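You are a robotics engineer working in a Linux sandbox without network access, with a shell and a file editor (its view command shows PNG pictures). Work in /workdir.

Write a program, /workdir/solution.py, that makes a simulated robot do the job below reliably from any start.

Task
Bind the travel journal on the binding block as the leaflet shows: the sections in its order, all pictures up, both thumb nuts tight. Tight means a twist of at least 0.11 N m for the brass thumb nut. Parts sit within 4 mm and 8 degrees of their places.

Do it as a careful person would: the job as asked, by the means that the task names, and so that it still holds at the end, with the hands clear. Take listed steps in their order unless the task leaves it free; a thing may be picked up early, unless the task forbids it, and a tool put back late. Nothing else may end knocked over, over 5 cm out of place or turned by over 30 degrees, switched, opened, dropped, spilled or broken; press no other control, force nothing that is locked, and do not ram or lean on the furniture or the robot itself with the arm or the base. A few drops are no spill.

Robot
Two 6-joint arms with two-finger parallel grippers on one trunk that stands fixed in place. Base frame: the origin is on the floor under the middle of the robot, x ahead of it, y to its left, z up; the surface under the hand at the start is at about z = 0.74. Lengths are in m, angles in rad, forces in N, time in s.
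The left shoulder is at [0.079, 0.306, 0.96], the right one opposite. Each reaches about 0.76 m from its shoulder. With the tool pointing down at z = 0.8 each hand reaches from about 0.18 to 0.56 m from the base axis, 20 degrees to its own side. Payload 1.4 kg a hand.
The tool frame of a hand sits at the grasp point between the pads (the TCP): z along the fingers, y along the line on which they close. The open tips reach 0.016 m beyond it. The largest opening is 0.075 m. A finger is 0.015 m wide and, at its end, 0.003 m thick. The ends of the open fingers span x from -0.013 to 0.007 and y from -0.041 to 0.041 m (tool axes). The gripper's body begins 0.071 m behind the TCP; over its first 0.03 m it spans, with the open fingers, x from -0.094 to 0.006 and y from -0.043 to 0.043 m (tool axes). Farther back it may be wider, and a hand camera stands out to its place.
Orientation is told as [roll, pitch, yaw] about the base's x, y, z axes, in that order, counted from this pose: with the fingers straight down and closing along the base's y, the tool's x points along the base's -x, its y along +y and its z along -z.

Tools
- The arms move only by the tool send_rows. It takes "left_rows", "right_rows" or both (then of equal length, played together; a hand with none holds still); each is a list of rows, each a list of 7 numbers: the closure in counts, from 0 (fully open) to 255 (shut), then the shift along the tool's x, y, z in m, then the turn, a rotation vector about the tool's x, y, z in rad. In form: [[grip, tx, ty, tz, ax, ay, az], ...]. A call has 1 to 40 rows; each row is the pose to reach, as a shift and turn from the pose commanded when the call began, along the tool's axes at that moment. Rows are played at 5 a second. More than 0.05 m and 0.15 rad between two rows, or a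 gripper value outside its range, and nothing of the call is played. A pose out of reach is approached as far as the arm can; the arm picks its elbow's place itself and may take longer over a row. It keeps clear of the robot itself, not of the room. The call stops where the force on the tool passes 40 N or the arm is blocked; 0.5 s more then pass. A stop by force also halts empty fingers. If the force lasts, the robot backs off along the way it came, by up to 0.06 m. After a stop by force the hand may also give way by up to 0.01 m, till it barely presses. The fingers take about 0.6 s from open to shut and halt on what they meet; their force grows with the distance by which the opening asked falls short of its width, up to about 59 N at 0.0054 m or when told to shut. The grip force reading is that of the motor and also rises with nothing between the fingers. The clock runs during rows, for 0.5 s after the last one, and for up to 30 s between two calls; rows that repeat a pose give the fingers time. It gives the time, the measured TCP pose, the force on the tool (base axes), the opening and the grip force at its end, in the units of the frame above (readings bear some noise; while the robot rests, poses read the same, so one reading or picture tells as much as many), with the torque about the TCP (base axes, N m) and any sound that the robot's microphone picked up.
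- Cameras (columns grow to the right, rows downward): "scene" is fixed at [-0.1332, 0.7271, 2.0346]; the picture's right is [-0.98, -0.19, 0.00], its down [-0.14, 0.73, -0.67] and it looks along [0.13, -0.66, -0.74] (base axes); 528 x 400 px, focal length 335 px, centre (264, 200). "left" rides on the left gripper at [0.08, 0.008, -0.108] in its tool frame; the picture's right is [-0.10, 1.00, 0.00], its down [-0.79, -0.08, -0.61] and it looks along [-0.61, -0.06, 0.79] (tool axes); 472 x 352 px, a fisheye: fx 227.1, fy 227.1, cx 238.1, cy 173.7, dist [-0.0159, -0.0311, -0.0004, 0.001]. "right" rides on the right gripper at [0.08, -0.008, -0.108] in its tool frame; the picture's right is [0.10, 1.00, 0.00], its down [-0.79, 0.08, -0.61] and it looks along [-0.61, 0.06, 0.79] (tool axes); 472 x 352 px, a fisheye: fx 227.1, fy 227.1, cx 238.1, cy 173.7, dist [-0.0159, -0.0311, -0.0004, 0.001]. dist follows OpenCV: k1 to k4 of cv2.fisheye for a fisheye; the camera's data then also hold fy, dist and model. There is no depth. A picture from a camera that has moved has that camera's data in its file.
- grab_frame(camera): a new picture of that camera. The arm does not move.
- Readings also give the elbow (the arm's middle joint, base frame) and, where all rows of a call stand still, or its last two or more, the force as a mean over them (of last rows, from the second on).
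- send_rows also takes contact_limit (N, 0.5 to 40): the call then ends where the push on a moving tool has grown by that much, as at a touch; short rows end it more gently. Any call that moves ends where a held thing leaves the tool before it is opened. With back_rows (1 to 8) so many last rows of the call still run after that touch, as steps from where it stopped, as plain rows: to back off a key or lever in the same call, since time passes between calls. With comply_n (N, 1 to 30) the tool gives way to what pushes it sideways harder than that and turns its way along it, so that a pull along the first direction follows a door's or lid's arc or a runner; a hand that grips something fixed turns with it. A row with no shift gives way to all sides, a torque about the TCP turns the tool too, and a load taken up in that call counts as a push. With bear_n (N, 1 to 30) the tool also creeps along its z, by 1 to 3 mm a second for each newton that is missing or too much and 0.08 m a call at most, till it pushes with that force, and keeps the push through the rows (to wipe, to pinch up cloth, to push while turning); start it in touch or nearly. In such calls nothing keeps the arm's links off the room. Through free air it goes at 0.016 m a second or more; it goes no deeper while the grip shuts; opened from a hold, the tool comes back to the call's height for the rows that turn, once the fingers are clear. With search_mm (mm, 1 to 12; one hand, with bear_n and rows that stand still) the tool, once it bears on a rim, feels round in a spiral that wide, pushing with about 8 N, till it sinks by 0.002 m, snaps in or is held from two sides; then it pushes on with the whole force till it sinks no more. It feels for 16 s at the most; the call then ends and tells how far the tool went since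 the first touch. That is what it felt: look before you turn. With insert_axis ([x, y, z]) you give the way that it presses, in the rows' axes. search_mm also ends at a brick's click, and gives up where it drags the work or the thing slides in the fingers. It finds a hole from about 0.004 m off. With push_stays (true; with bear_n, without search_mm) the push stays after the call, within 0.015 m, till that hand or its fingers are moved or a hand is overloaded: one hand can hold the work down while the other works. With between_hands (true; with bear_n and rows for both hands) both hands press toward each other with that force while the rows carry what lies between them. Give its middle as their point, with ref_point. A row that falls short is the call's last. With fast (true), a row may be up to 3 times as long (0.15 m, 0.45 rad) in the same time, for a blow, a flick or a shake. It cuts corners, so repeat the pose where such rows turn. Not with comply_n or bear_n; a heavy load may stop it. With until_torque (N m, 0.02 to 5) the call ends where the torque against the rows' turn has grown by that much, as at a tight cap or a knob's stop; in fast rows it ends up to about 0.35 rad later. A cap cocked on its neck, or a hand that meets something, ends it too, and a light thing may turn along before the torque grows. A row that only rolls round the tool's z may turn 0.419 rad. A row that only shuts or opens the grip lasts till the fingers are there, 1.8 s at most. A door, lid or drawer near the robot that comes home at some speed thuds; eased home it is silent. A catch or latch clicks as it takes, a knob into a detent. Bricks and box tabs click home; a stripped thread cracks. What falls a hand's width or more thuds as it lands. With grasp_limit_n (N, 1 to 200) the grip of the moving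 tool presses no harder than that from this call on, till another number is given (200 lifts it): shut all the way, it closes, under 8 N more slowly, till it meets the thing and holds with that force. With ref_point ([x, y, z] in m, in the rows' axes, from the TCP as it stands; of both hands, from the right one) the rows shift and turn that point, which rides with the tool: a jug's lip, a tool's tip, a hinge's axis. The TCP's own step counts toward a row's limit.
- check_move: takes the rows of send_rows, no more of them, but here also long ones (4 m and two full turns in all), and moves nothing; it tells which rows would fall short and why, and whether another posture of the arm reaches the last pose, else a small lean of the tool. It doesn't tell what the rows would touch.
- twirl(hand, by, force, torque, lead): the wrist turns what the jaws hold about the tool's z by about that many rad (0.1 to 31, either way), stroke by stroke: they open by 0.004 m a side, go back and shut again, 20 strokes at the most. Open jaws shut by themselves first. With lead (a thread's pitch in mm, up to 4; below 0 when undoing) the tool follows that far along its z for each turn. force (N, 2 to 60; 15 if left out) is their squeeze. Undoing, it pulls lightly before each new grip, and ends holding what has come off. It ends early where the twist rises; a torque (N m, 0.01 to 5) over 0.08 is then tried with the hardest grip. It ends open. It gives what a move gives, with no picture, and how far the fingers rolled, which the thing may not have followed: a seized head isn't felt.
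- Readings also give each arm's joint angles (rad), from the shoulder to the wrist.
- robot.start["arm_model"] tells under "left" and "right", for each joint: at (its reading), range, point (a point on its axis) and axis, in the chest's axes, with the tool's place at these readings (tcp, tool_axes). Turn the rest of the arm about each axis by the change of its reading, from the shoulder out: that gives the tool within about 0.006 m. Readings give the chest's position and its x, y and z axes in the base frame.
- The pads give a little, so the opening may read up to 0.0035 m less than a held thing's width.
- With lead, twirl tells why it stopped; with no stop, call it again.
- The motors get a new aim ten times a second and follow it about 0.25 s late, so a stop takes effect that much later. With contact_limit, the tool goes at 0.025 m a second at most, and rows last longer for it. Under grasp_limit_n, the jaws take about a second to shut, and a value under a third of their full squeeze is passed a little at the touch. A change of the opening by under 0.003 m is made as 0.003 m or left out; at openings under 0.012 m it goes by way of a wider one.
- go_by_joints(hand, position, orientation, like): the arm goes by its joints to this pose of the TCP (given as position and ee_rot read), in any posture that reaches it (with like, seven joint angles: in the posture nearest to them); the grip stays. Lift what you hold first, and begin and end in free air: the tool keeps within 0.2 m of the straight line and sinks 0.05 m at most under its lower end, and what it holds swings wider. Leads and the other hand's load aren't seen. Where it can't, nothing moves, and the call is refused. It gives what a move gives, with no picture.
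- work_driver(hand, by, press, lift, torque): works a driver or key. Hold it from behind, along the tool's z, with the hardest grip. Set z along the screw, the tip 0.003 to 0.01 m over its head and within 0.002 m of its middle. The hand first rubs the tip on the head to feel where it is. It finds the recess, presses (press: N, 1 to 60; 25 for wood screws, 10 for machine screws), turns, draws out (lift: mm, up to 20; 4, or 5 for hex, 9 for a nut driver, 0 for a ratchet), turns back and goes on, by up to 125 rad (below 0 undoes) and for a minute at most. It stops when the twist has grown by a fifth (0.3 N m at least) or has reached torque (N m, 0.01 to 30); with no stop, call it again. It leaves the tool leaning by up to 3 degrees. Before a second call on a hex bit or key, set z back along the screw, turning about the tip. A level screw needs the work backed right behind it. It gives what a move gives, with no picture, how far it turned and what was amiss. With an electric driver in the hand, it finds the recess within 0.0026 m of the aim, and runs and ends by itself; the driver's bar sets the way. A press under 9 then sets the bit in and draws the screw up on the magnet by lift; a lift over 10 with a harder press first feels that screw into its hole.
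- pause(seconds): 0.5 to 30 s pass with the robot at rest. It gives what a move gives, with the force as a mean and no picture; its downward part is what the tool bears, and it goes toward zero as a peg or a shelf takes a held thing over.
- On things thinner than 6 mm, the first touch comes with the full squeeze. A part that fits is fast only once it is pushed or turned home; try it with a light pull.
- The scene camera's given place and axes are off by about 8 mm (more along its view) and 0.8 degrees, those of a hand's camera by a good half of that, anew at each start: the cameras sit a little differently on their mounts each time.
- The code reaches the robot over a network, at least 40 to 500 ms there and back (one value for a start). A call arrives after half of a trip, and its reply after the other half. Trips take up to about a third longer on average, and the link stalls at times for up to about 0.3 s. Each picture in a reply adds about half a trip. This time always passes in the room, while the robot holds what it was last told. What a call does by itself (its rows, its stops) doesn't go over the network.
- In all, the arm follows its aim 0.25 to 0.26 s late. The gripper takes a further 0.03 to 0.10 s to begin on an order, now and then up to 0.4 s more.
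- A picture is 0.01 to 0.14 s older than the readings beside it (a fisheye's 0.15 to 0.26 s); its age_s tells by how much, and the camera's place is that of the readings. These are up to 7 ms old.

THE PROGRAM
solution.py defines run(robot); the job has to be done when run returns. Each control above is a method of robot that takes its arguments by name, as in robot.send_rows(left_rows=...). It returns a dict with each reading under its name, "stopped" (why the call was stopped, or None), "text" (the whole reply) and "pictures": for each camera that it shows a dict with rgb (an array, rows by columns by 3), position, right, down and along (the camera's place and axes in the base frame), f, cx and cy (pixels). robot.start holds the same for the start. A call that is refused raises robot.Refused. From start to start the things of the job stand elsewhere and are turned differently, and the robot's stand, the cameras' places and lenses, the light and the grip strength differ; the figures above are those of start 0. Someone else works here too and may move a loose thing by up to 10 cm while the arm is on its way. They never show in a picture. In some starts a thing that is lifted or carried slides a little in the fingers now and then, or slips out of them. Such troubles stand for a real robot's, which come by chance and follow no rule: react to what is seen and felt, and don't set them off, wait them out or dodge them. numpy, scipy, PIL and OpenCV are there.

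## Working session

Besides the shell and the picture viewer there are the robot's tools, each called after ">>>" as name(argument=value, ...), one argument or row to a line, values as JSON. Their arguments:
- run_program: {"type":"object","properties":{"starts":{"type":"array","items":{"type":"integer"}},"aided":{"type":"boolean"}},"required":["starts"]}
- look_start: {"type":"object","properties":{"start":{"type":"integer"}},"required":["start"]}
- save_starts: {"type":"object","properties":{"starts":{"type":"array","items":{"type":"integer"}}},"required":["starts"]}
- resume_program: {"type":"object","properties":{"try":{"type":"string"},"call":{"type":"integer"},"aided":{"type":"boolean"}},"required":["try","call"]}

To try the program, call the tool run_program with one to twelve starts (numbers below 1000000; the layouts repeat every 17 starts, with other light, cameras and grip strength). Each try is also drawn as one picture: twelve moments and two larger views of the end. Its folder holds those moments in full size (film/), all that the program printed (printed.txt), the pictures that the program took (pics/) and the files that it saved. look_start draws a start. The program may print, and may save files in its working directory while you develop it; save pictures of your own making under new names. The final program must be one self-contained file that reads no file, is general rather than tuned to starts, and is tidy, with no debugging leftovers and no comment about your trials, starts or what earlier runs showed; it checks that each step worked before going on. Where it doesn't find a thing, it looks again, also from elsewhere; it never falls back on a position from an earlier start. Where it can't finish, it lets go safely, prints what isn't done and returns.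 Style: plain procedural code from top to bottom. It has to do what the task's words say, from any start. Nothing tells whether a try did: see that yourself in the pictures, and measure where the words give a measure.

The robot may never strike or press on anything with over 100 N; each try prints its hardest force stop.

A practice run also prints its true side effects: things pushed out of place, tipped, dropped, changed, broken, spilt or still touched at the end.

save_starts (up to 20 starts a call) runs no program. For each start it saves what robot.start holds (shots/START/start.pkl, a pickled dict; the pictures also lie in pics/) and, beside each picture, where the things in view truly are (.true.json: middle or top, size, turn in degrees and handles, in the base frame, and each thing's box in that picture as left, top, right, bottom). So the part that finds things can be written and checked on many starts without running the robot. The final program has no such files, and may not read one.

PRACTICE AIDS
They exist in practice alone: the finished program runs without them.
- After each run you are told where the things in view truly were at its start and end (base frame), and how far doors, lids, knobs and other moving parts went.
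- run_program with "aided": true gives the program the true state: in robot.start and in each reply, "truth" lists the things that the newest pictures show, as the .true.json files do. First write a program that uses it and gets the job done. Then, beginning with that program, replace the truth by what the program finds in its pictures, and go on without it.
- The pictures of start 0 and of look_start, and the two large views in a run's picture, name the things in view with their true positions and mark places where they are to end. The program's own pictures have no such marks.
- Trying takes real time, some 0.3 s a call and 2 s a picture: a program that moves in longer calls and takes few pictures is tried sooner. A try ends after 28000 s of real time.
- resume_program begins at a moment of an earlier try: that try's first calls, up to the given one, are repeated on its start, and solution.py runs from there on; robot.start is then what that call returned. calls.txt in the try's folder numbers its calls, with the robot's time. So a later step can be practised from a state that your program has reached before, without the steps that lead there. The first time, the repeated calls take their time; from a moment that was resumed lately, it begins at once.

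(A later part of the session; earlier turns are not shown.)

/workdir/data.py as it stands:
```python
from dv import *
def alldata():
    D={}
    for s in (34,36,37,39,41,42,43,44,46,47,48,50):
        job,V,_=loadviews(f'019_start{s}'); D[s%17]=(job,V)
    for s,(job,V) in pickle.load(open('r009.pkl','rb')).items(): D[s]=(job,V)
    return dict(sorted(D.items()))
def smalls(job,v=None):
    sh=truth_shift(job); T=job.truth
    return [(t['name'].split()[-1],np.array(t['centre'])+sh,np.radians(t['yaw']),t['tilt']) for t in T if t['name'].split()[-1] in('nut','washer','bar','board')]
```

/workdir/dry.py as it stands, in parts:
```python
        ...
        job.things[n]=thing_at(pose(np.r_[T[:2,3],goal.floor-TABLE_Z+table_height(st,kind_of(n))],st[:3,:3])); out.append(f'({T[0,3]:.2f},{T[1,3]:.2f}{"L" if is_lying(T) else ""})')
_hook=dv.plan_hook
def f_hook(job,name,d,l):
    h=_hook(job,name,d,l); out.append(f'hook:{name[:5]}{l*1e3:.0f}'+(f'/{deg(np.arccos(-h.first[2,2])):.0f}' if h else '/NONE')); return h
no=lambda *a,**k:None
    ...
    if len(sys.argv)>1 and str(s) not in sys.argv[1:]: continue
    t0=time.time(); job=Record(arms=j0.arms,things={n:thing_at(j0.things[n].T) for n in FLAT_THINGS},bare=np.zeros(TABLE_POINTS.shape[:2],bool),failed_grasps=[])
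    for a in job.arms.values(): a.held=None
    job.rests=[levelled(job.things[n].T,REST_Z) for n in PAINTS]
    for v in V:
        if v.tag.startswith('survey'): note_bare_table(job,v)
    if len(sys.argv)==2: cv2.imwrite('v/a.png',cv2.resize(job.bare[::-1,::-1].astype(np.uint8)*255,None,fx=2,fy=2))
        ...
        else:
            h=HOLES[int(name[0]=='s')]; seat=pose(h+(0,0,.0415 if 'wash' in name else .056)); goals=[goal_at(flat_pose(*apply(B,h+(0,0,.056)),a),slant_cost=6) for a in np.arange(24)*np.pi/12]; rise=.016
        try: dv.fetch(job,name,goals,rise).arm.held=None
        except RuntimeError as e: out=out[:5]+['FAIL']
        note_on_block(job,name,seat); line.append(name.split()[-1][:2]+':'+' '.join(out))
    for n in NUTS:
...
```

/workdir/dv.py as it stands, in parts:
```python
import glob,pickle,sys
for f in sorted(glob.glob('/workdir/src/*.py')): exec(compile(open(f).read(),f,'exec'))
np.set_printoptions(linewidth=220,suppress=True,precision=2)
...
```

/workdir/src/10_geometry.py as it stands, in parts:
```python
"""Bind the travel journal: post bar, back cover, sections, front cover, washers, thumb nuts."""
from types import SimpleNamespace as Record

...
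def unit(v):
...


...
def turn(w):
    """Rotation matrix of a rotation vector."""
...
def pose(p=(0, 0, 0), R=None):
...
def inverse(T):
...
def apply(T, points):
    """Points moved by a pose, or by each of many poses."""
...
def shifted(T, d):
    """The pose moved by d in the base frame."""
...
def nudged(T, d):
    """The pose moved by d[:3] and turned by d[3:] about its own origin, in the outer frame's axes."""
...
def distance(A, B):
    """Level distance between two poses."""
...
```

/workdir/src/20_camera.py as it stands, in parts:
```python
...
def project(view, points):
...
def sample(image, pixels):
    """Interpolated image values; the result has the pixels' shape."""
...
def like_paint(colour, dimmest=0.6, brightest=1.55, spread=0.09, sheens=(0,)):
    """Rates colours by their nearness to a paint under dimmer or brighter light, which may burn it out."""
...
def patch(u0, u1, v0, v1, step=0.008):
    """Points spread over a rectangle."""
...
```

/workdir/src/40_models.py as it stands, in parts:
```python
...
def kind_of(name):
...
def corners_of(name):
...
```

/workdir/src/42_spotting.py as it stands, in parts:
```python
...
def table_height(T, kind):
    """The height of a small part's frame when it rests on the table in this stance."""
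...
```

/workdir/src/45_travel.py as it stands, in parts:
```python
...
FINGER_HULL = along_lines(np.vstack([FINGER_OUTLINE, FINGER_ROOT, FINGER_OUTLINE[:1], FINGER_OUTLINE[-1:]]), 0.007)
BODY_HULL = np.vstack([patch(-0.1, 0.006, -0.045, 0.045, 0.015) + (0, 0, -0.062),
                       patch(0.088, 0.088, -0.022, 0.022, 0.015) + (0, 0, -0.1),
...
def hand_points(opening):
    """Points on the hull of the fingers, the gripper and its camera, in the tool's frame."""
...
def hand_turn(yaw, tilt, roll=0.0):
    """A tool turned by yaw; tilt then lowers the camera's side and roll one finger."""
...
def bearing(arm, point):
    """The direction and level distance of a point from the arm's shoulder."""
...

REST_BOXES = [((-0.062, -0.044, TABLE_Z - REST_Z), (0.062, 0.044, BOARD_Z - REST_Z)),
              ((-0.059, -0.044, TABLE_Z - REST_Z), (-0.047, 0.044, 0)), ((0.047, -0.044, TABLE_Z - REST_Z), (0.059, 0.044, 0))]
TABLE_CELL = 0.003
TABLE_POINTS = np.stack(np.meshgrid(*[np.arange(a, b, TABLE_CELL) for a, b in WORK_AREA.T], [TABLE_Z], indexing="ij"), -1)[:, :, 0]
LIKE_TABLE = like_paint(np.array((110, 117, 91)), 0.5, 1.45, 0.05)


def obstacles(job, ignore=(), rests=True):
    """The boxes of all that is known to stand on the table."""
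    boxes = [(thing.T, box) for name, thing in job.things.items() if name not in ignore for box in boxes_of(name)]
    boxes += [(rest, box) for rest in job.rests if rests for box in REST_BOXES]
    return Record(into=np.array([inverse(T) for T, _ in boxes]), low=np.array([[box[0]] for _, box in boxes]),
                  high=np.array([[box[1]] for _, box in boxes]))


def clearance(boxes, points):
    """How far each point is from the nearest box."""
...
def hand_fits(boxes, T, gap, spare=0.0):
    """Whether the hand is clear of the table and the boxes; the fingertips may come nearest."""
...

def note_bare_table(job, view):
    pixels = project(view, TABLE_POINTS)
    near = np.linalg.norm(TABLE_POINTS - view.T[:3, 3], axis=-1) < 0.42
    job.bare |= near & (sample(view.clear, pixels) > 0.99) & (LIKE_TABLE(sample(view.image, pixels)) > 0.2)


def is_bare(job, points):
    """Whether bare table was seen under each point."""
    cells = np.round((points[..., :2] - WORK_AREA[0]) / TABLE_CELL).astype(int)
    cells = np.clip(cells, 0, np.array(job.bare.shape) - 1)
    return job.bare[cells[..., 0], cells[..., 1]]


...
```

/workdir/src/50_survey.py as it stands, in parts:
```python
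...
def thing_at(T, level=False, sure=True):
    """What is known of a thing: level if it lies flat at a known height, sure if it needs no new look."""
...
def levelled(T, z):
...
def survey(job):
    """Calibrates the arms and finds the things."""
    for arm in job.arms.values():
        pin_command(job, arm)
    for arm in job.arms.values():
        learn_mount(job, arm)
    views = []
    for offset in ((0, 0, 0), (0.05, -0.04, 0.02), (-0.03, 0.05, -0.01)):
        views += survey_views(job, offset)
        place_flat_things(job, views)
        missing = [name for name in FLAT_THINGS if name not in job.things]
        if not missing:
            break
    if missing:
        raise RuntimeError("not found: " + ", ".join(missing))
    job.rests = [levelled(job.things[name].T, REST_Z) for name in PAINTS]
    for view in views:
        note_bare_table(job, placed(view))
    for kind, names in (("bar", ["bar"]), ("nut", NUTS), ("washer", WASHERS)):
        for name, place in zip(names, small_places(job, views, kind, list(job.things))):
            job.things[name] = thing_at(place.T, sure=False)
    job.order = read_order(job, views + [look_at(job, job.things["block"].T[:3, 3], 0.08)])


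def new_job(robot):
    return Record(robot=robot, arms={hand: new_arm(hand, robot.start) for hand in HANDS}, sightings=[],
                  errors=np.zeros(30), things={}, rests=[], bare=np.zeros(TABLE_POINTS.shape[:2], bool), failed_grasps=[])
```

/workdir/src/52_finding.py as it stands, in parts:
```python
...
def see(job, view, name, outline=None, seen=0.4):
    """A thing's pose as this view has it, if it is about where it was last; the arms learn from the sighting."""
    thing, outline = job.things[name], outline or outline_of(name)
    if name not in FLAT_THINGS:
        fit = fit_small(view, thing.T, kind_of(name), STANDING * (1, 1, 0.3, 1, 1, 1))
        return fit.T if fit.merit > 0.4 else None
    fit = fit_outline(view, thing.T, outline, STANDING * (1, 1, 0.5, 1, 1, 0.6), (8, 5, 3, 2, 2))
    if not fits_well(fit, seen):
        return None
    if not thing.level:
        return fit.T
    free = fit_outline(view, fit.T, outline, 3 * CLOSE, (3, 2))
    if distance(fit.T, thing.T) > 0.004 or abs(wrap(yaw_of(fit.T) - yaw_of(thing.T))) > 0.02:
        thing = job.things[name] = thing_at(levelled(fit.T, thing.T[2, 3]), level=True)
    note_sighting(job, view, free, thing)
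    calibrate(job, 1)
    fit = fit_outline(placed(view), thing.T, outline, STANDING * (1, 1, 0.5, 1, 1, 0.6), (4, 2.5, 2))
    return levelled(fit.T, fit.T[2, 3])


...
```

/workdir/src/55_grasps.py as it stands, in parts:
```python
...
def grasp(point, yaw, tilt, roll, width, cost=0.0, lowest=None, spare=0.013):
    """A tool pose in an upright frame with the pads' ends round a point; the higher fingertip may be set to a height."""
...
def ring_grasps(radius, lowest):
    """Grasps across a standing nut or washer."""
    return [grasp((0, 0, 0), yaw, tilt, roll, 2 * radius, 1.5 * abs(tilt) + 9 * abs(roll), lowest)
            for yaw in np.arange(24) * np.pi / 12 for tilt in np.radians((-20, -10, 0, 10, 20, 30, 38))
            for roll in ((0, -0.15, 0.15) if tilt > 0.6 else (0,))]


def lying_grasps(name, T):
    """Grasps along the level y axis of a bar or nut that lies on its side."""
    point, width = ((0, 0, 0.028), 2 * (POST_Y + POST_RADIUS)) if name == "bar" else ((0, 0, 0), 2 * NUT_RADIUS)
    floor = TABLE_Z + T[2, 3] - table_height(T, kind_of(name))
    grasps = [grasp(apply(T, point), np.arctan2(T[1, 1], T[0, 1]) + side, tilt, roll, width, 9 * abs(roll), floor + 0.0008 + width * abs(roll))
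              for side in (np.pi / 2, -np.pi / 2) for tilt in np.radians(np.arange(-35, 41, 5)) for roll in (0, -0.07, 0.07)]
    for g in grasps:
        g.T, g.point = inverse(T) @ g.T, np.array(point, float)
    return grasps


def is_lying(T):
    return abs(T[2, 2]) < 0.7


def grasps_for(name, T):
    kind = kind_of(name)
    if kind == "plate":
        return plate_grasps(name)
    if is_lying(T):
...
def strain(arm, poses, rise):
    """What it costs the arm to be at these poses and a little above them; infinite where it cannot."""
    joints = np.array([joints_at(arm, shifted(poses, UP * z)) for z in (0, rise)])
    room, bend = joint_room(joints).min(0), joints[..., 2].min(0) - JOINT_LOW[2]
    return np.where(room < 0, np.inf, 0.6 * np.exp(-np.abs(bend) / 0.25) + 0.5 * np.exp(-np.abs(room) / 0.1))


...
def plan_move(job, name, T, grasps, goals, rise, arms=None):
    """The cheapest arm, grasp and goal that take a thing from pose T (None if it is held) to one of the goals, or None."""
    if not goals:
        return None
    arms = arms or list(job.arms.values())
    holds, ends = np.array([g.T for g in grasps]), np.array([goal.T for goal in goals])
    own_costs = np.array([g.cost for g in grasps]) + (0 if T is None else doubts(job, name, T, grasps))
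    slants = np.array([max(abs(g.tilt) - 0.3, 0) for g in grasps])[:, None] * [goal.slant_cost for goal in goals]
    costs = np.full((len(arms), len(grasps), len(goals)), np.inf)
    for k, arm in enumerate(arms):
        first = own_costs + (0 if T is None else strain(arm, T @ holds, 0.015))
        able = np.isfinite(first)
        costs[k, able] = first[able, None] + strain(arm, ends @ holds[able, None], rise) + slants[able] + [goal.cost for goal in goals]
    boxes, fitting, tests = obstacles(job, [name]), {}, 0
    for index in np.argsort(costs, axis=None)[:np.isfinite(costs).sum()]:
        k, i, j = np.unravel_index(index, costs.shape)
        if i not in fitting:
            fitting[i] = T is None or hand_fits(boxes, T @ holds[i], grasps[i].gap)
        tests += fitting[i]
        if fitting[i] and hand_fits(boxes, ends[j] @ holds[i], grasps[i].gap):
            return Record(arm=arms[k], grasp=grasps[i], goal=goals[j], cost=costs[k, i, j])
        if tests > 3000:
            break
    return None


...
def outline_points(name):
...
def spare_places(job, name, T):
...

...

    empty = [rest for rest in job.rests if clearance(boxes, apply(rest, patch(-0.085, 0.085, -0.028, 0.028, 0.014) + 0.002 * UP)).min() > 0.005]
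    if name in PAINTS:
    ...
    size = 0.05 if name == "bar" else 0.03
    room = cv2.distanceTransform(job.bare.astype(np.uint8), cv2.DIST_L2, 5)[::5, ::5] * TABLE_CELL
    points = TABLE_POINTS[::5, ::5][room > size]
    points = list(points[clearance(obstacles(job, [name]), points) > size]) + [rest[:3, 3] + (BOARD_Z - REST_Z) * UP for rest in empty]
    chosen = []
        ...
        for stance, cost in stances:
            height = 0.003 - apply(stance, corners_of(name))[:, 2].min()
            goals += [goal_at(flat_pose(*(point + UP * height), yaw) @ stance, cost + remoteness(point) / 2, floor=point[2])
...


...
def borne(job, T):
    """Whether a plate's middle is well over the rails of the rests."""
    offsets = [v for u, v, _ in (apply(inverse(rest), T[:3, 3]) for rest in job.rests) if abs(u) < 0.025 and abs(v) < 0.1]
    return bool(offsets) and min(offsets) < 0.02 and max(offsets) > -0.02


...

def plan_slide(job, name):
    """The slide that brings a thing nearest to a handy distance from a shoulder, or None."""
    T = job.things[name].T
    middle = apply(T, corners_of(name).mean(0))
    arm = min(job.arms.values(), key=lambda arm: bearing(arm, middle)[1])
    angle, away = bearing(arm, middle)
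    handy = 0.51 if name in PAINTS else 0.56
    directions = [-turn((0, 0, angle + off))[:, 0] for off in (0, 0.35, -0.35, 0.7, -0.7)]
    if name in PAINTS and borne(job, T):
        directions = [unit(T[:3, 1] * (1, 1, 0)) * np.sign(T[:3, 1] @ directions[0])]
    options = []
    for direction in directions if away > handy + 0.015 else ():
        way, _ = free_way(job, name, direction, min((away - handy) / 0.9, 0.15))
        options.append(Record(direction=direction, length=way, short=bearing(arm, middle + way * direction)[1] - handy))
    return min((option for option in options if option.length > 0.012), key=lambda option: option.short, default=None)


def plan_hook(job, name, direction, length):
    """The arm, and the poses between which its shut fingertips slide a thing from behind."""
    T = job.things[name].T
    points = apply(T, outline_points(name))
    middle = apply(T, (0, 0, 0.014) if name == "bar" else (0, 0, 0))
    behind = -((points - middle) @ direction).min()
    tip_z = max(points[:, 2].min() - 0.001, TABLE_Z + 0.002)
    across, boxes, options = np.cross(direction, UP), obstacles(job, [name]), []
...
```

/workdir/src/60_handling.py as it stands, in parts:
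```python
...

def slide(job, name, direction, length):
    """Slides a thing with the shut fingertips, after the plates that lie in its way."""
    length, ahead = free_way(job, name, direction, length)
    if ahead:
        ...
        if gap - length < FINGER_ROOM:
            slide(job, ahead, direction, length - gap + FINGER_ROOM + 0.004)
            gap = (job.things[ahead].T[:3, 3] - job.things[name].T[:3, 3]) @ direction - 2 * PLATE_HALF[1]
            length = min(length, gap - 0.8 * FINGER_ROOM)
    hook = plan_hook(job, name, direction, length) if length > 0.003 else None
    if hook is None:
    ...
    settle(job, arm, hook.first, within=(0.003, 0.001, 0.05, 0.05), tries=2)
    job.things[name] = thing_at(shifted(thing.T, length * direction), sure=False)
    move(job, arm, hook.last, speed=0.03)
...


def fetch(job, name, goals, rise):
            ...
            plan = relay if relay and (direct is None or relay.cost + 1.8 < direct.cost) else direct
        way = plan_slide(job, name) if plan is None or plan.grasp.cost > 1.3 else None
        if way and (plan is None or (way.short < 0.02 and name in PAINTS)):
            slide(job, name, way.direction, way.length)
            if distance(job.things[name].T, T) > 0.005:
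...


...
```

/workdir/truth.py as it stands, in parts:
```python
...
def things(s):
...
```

View /workdir/v/a.png

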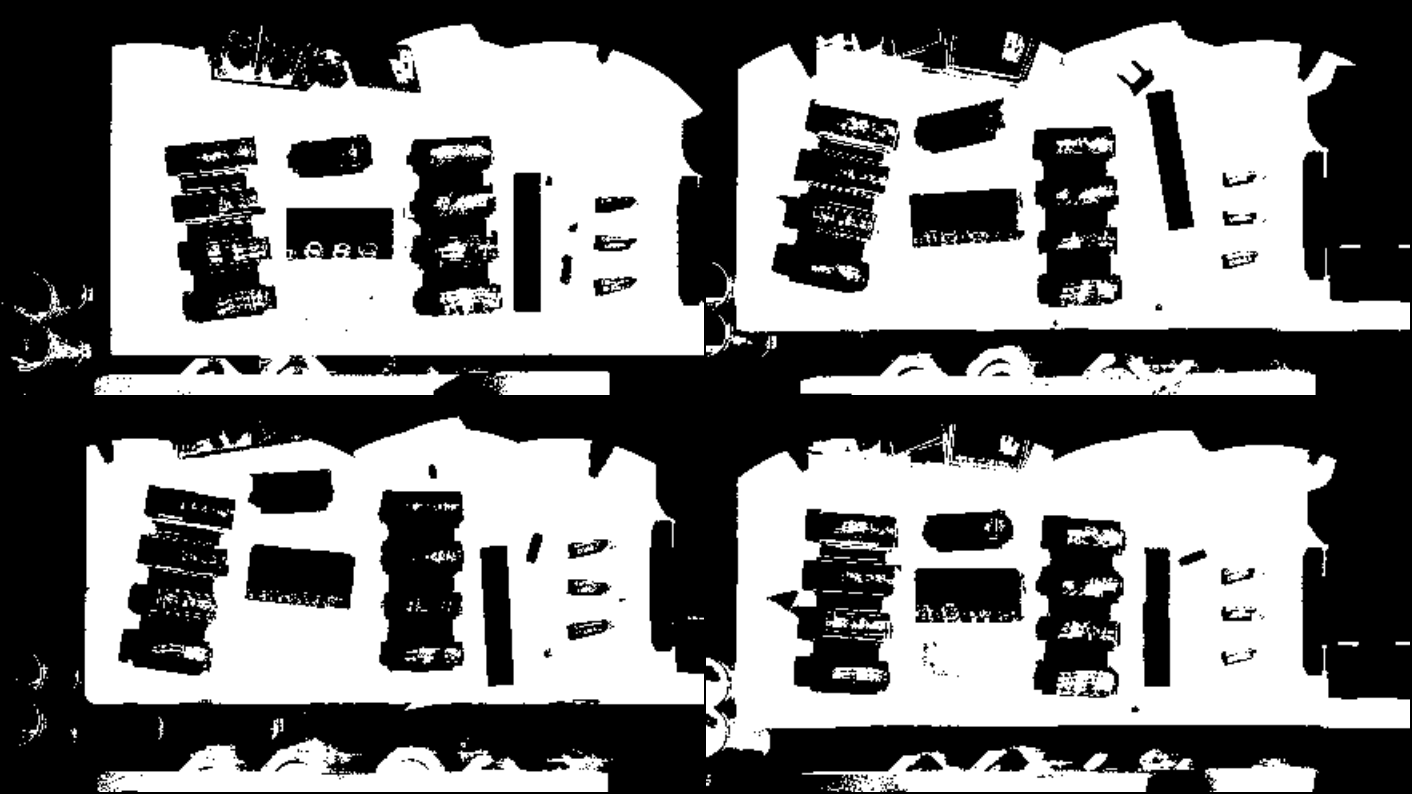

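```bash
cd /workdir; cat > ed.py <<'E'
import glob
def rep(old,new,n=1):
    hits=[f for f in sorted(glob.glob('/workdir/src/*.py')) if old in open(f).read()]
    tot=sum(open(f).read().count(old) for f in hits)
    assert tot>=1 and (n is None or tot==n),(tot,old)
    for f in hits:
        s=open(f).read(); open(f,'w').write(s.replace(old,new))
def fn(name,new):
    """replace a whole top-level function"""
    import re
    for f in sorted(glob.glob('/workdir/src/*.py')):
        s=open(f).read(); m=re.search(r'^def %s\(.*?(?=\n\n\n|\n*\Z)'%name,s,re.S|re.M)
        if m:
            t=s[:m.start()]+new.strip('\n')+s[m.end():] if new else s[:m.start()].rstrip('\n')+s[m.end():]
            open(f,'w').write(t); return
    raise KeyError(name)
E
python - <<'E'
from ed import *
rep('''REST_BOXES = [((-0.062, -0.044, TABLE_Z - REST_Z), (0.062, 0.044, BOARD_Z - REST_Z)),
              ((-0.059, -0.044, TABLE_Z - REST_Z), (-0.047, 0.044, 0)), ((0.047, -0.044, TABLE_Z - REST_Z), (0.059, 0.044, 0))]
''','')
rep("LIKE_TABLE = like_paint(np.array((110, 117, 91)), 0.5, 1.45, 0.05)\n",'''LIKE_TABLE = like_paint(np.array((110, 117, 91)), 0.5, 1.45, 0.05)


def rest_boxes(name):
    """The floor and the two rails under a plate's first place; the sections' rests join up to racks."""
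    half, foot = 0.044 if name in SECTION_PAINTS else 0.035, TABLE_Z - REST_Z
    return [((-0.062, -half, foot), (0.062, half, BOARD_Z - REST_Z)),
            ((-0.059, -half, foot), (-0.047, half, 0)), ((0.047, -half, foot), (0.059, half, 0))]
''')
rep("boxes += [(rest, box) for rest in job.rests if rests for box in REST_BOXES]","boxes += [(rest, box) for name, rest in job.rests.items() if rests for box in rest_boxes(name)]")
rep("job.rests = [levelled(job.things[name].T, REST_Z) for name in PAINTS]","job.rests = {name: levelled(job.things[name].T, REST_Z) for name in PAINTS}")
rep("rests=[], bare=np.zeros(TABLE_POINTS.shape[:2], bool),","rests={}, bare=np.zeros(TABLE_POINTS.shape[:2]),")
rep("for rest in job.rests if clearance","for rest in job.rests.values() if clearance")
rep("for rest in job.rests) if abs(u)","for rest in job.rests.values()) if abs(u)")
rep("patch(-0.1, 0.006, -0.045, 0.045, 0.015) + (0, 0, -0.062)","patch(-0.1, 0.006, -0.044, 0.044, 0.015) + (0, 0, -0.069)")
fn('note_bare_table','''
def note_bare_table(job, view):
    """Adds a view's votes on where the table is bare; a vote against counts less, as a thing hides more than its foot."""
    pixels = project(view, TABLE_POINTS)
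    colours = sample(cv2.blur(view.image, (2, 2)), pixels)
    shown = (np.linalg.norm(TABLE_POINTS - view.T[:3, 3], axis=-1) < 0.42) & (sample(view.clear, pixels) > 0.99)
    hues = colours[..., ::2] / (colours[..., 1:2] + 0.01)
    likely = shown & (LIKE_TABLE(colours) > 0.2)
    if likely.sum() > 500:
        likely &= np.linalg.norm(hues - np.median(hues[likely], 0), axis=-1) < 0.07
        job.bare += np.where(likely, 1, -0.6) * shown
''')
rep("return job.bare[cells[..., 0], cells[..., 1]]","return job.bare[cells[..., 0], cells[..., 1]] > 0")
rep("room = cv2.distanceTransform(job.bare.astype(np.uint8), cv2.DIST_L2, 5)[::5, ::5] * TABLE_CELL\n    points = TABLE_POINTS[::5, ::5][room > size]",
    "room = cv2.distanceTransform(np.pad(job.bare > 0, 1).astype(np.uint8), cv2.DIST_L2, 5)[1:-1, 1:-1] * TABLE_CELL\n    points = TABLE_POINTS[::5, ::5][(room > size)[::5, ::5]]")
rep("height = 0.003 - apply(stance","height = 0.005 - apply(stance")
rep("slant_cost=6","slant_cost=9")
rep("np.radians((-20, -10, 0, 10, 20, 30, 38))\n            for roll in ((0, -0.15, 0.15) if tilt > 0.6 else (0,))]","np.radians((-20, -10, 0, 10, 20, 30, 37, 43, 48))\n            for roll in ((0, -0.15, 0.15) if tilt > 0.6 else (0,))]")
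rep("STANDING * (1, 1, 0.3, 1, 1, 1)","STANDING * (0.5, 0.5, 0.5, 1, 1, 1)")
fn('lying_grasps','''
def lying_grasps(name, T):
    """Grasps along the level y axis of a bar or nut that lies on its side; round one post or a nut, they may roll far."""
    floor = TABLE_Z + T[2, 3] - table_height(T, kind_of(name))
    rolls = np.radians((0, -10, 10, -20, 20, -30, 30))
    holds = [((0, 0, 0), 2 * NUT_RADIUS, 0, rolls[:5])]
    if name == "bar":
        holds = [((0, 0, 0.028), 2 * (POST_Y + POST_RADIUS), 0, (0, -0.07, 0.07))]
        holds += [((0, y, z), 2 * POST_RADIUS, 2, rolls) for y in (POST_Y, -POST_Y) for z in (0.018, 0.03)]
    grasps = []
    for point, width, cost, rolls in holds:
        for side, tilt, roll in product((np.pi / 2, -np.pi / 2), np.radians(np.arange(-35, 46, 5)), rolls):
            g = grasp(apply(T, point), np.arctan2(T[1, 1], T[0, 1]) + side, tilt, roll, width, cost + 4 * abs(roll), spare=0.011)
            g.T = inverse(T) @ shifted(g.T, UP * (floor + 0.0008 - apply(g.T, hand_points(g.gap)[:2 * len(FINGER_HULL)])[:, 2].min()))
            g.point = np.array(point, float)
            if apply(inverse(g.T), point)[2] < TIP_DEPTH - 0.002:
                grasps.append(g)
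    return grasps
''')
rep("from types import","from itertools import product\nfrom types import")
rep('''    return np.where(room < 0, np.inf, 0.6 * np.exp(-np.abs(bend) / 0.25) + 0.5 * np.exp(-np.abs(room) / 0.1))''',
'''    across = np.maximum(-SIDE[arm.hand] * joints[0, ..., 0] - 0.85, 0)
    return np.where(room < 0, np.inf, 0.6 * np.exp(-np.abs(bend) / 0.25) + 0.5 * np.exp(-np.abs(room) / 0.1) + 12 * across)''')
rep('''    boxes, fitting, tests = obstacles(job, [name]), {}, 0
''','''    boxes, fitting, tests = obstacles(job, [name]), {}, 0
    first_boxes = obstacles(job) if name == "bar" else boxes
''')
rep("hand_fits(boxes, T @ holds[i], grasps[i].gap)","hand_fits(first_boxes, T @ holds[i], grasps[i].gap)")
fn('free_way','''
def pushed(T, contact, direction, length):
    """Where a plate gets to when a point of it is pushed along, as friction spread over it makes it turn."""
    for _ in range(int(round(length / 0.0025))):
        lever = T[:3, :3] @ contact
        spin = UP * np.cross(lever, 0.0025 * direction)[2] / (0.052 ** 2 + lever @ lever)
        T = nudged(T, np.r_[0.0025 * direction - np.cross(spin, lever), spin])
    return T


def free_way(job, name, contact, direction, length):
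    """How far a thing can be pushed, and the loose plate that has to go ahead of it, if there is one."""
    T = job.things[name].T
    racked = name in PAINTS and borne(job, T)
    movable = [other for other, thing in job.things.items() if racked and other in PAINTS and other != name and thing.on_block is None
               and abs((thing.T[:3, 3] - T[:3, 3]) @ T[:3, 0]) < 0.03 and 0 < (thing.T[:3, 3] - T[:3, 3]) @ direction < 0.25]
    boxes, corners = obstacles(job, [name] + movable, rests=not racked), corners_of(name)
    way = 0.0
    for step in np.arange(0.005, length + 0.005, 0.005):
        moved = pushed(T, contact, direction, step)
        ahead = apply(moved, outline_points(name)) + (0.014 if racked else 0.003) * direction
        new = clearance(Record(into=inverse(T)[None], low=corners.min(0) - 0.005, high=corners.max(0) + 0.005), ahead) > 0
        if clearance(boxes, ahead).min() < 0.001:
            break
        if not (borne(job, moved) if racked else is_bare(job, ahead[new]).sum() >= 0.95 * new.sum()):
            break
        way = step
    return way, min(movable, key=lambda other: distance(job.things[other].T, T), default=None)
''')
fn('plan_slide','''
def plan_slide(job, name):
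    """The slide that brings a thing nearest to a handy distance from a shoulder, or None.

    A plate on a short rest cannot go far; its nearer end is swung round instead.
    """
    T = job.things[name].T
    middle = apply(T, corners_of(name).mean(0))
    arm = min(job.arms.values(), key=lambda arm: bearing(arm, middle)[1])
    angle, away = bearing(arm, middle)
    handy = 0.51 if name in PAINTS else 0.56
    directions = [-turn((0, 0, angle + off))[:, 0] for off in (0, 0.35, -0.35, 0.7, -0.7)]
    contact, length = np.zeros(3), min((away - handy) / 0.9, 0.15)
    if name in PAINTS and borne(job, T):
        inward = directions[0]
        directions = [unit(T[:3, 1] * (1, 1, 0)) * np.sign(T[:3, 1] @ inward)]
        if not borne(job, shifted(T, 0.045 * directions[0])):
            contact, length = np.array([0.07 * np.sign(T[:3, 0] @ inward), 0, 0]), min(length, 0.04)
    options = []
    for direction in directions if away > handy + 0.015 else ():
        way, _ = free_way(job, name, contact, direction, length)
        options.append(Record(contact=contact, direction=direction, length=way, short=bearing(arm, middle + way * direction)[1] - handy))
    return min((option for option in options if option.length > 0.012), key=lambda option: option.short, default=None)
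''')
fn('plan_hook','''
def plan_hook(job, name, contact, direction, length):
    """The arm, and the poses between which its shut fingertips push a thing from behind."""
    T = job.things[name].T
    points = apply(T, outline_points(name))
    middle = apply(T, contact + (0, 0, 0.014 * (name == "bar")))
    in_line = np.abs((points - middle) @ np.cross(direction, UP)) < 0.012
    behind = -((points[in_line] - middle) @ direction).min()
    bottom, top = points[in_line, 2].min(), points[in_line, 2].max()
    boxes, options = obstacles(job, [name]), []
    for lean, yaw, (depth, margin, cost) in product(np.radians(np.arange(0, 59, 3)), (np.pi / 2, -np.pi / 2),
                                                    ((1, 0.005, 0), (0.65, 0.001, 1))):
        R = turn(-lean * np.cross(direction, UP)) @ hand_turn(np.arctan2(-direction[1], -direction[0]) + yaw, 0)
        hull = hand_points(0) @ R.T
        height = top - depth * (top - max(bottom - 0.001, TABLE_Z + 0.002)) - hull[:, 2].min()
        front = (hull[hull[:, 2] + height < top + 0.001] @ direction).max()
        touch = np.r_[middle[:2], height] - (behind + front) * direction
        first, last = pose(touch - margin * direction, R), pose(touch + length * direction, R)
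        options += [Record(arm=arm, first=first, last=last, cost=cost + 2 * lean + strain(arm, np.array([first, last]), 0.01).sum())
                    for arm in job.arms.values()]
    for option in sorted(options, key=lambda option: option.cost):
        if np.isfinite(option.cost) and all(hand_fits(boxes, P, 0) for P in (option.first, option.last)):
            return option
    return None
''')
rep("def slide(job, name, direction, length):","def slide(job, name, contact, direction, length):")
rep("length, ahead = free_way(job, name, direction, length)","length, ahead = free_way(job, name, contact, direction, length)")
rep("slide(job, ahead, direction, length - gap","slide(job, ahead, contact, direction, length - gap")
rep("hook = plan_hook(job, name, direction, length)","hook = plan_hook(job, name, contact, direction, length)")
rep("thing_at(shifted(thing.T, length * direction), sure=False)","thing_at(pushed(thing.T, contact, direction, length), sure=False)")
rep("slide(job, name, way.direction, way.length)","slide(job, name, way.contact, way.direction, way.length)")
s=open('dry.py').read()
s=s.replace("def f_hook(job,name,d,l):\n    h=_hook(job,name,d,l)","def f_hook(job,name,c,d,l):\n    h=_hook(job,name,c,d,l)").replace("bare=np.zeros(TABLE_POINTS.shape[:2],bool)","bare=np.zeros(TABLE_POINTS.shape[:2])").replace("job.rests=[levelled(job.things[n].T,REST_Z) for n in PAINTS]","job.rests={n:levelled(job.things[n].T,REST_Z) for n in PAINTS}")
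s=s.replace("line.append(name.split()[-1][:2]+':'+' '.join(out))","line+=[name.split()[-1][:2]+':'+' '.join(out)]*(len(out)>1 or len(out[0])>4 or out[0]=='FAIL')")
open('dry.py','w').write(s)
E
cat > dry.sh <<'E'
export OMP_NUM_THREADS=1; python dry.py 0 1 2 3 4 5 6 7 > v/d1.txt 2>&1 & python dry.py 8 9 10 11 12 13 14 16 > v/d2.txt 2>&1; wait; cat v/d1.txt v/d2.txt
E
bash dry.sh
```

```text
0 te:hook:green105/18 hook:blue121/30 hook:teal136/54 L3.2[u-73,t24,r6] | pi:hook:pink55/21 R0.9 | fr:R3.7[u73,t-33,r6] | wa:>R0.1 (0.33,0.06) L1.6 | wa:>R0.1 (0.33,0.06) L0.9 | nu:>R0.4 (0.33,0.06) L1.1 | nu:>R0.0 (0.33,0.06) L0.6 | lt35:2.2 | lt21:2.5 3s
1 nu:>R2.0 (0.27,0.01) L0.2 | lt0:4.1 | lt0:4.1 2s
2 te:hook:green80/0 hook:blue85/9 hook:teal90/30 L2.2 | pi:hook:pink85/24 R1.5 | fr:L3.9[u-73,t39,r6] | wa:>R0.0 (0.36,0.01) L1.0 | wa:>R0.1 (0.36,0.01) L0.6 | nu:>R0.0 (0.36,0.01) L0.8 | nu:>R1.3 (0.36,0.01) L0.3 | lt28:2.3 | lt14:3.6 2s
3 fr:R3.5[u73,t39,r0] | wa:>R0.0 (0.29,-0.01) L1.2 | wa:>R0.0 (0.29,-0.01) L1.2 | nu:>R0.3 (0.29,-0.01) L0.1 | nu:>R0.5 (0.35,0.00) L0.0 | lt0:4.1 | lt0:4.1 2s
4 ba:hook:bar15/NONE FAIL | wa:>R0.1 (0.32,-0.04) L1.3 | wa:>R0.4 (0.32,-0.04) L1.2 | nu:>R0.0 (0.32,-0.04) L0.1 | lt0:4.1 | lt0:4.1 5s
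5 lt0:4.1 | lt0:4.1 1s
6 lt0:4.1 | lt0:4.1 1s
7 te:hook:green65/0 hook:blue70/3 hook:teal75/21 L0.7 | pi:hook:pink60/15 R1.4 | fr:R5.1[u73,t39,r-9] | wa:>R0.0 (0.33,-0.06) L1.3 | wa:>R0.0 (0.33,-0.06) L1.1 | nu:>R0.0 (0.33,-0.06) L0.5 | nu:>R0.0 (0.33,-0.06) L0.2 | lt21:2.6 | lt7:4.0 2s
8 ba:R2.8[u0,t48,r-5] | te:hook:green75/0 hook:blue80/3 hook:teal85/24 L0.3 | pi:hook:pink100/24 R2.0 | wa:>R0.1 (0.37,0.08) L0.3 | wa:>R0.1 (0.37,0.08) L0.3 | nu:>R1.1 (0.37,0.08) L0.1 | nu:>R1.2 (0.37,0.08) L0.0 | lt0:4.1 | lt0:4.1 2s
9 ba:>R1.9 (0.30,-0.27) R4.9[u0,t56,r0] | pi:>R2.0 L0.2 | wa:>R0.0 (0.33,-0.03) L0.5 | wa:>R0.0 (0.33,-0.03) L0.5 | lt0:4.1 | lt0:4.1 2s
10 ba:>R2.9[u0,t40,r0] (0.41,0.18) L0.1 | te:hook:green70/0 hook:blue75/3 hook:teal80/24 L0.3 | pi:hook:pink90/21 R1.8 | fr:L3.8[u-73,t39,r6] | wa:>R0.0 (0.37,0.04) L0.4 | wa:>R0.1 (0.37,0.04) L0.3 | nu:>R1.0 (0.37,0.04) L0.1 | nu:>R1.6 (0.37,0.04) L0.1 | lt7:4.0 | lt0:4.1 2s
11 pu:>R1.1 R0.6 | re:>L0.5 L0.8 | or:>R2.0 R8.1[u-73,t-33,r-3] | nu:>R1.2 (0.29,0.00) R0.4 | lt0:4.1 | lt0:4.1 2s
12 ba:>R2.1 (0.30,-0.31) R4.7[u0,t40,r0] | wa:>R0.0 (0.35,0.03) L0.3 | wa:>R0.0 (0.35,0.03) L0.3 | nu:>R0.1 (0.35,0.03) L0.0 | nu:>R1.0 (0.35,0.03) L0.0 | lt0:4.1 | lt0:4.1 2s
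13 ba:R2.5[u0,t56,r0] | te:hook:green70/0 hook:blue75/3 hook:teal80/24 L0.6 | pi:hook:pink105/24 R1.9 | fr:hook:front40/33 L2.1 | wa:>R0.0 (0.33,-0.01) L0.7 | wa:>R0.0 (0.33,-0.01) L0.4 | nu:>R0.0 (0.33,-0.01) L0.3 | nu:>R1.4 (0.33,-0.01) L0.1 | lt14:3.5 | lt7:4.0 3s
14 lt0:4.1 | lt0:4.1 2s
16 ba:R2.9[u0,t48,r0] | wa:>R0.0 (0.27,-0.04) L2.3[u0,t10,r0] | wa:>R0.0 (0.27,-0.04) L2.3[u0,t10,r0] | nu:>R0.1 (0.27,-0.04) L0.4 | lt0:4.1 | lt0:4.1 2s
```

```bash
cd /workdir; ls; wc -l src/*.py
```

```text
__pycache__
ba.py
camtrue.pkl
cols.pkl
crop.py
data.py
dev.py
dry.py
dry.sh
dv.py
ed.py
fingercal.py
fingercal2.py
fingerdata.pkl
kin.py
lay.pkl
lay.py
mont.py
obs.pkl
old
pics
r009.pkl
rect.pkl
runs
shots
sight.pkl
solution.py
src
start0
t1.py
t2.py
t3.py
t4.py
t5.py
tips.py
truth.py
v
vis.py
   145 src/10_geometry.py
   297 src/20_camera.py
   245 src/30_arms.py
   219 src/40_models.py
   153 src/42_spotting.py
   159 src/45_travel.py
   144 src/50_survey.py
   173 src/52_finding.py
   265 src/55_grasps.py
   185 src/60_handling.py
   177 src/70_steps.py
    86 src/80_screwing.py
    38 src/90_run.py
  2286 total
```

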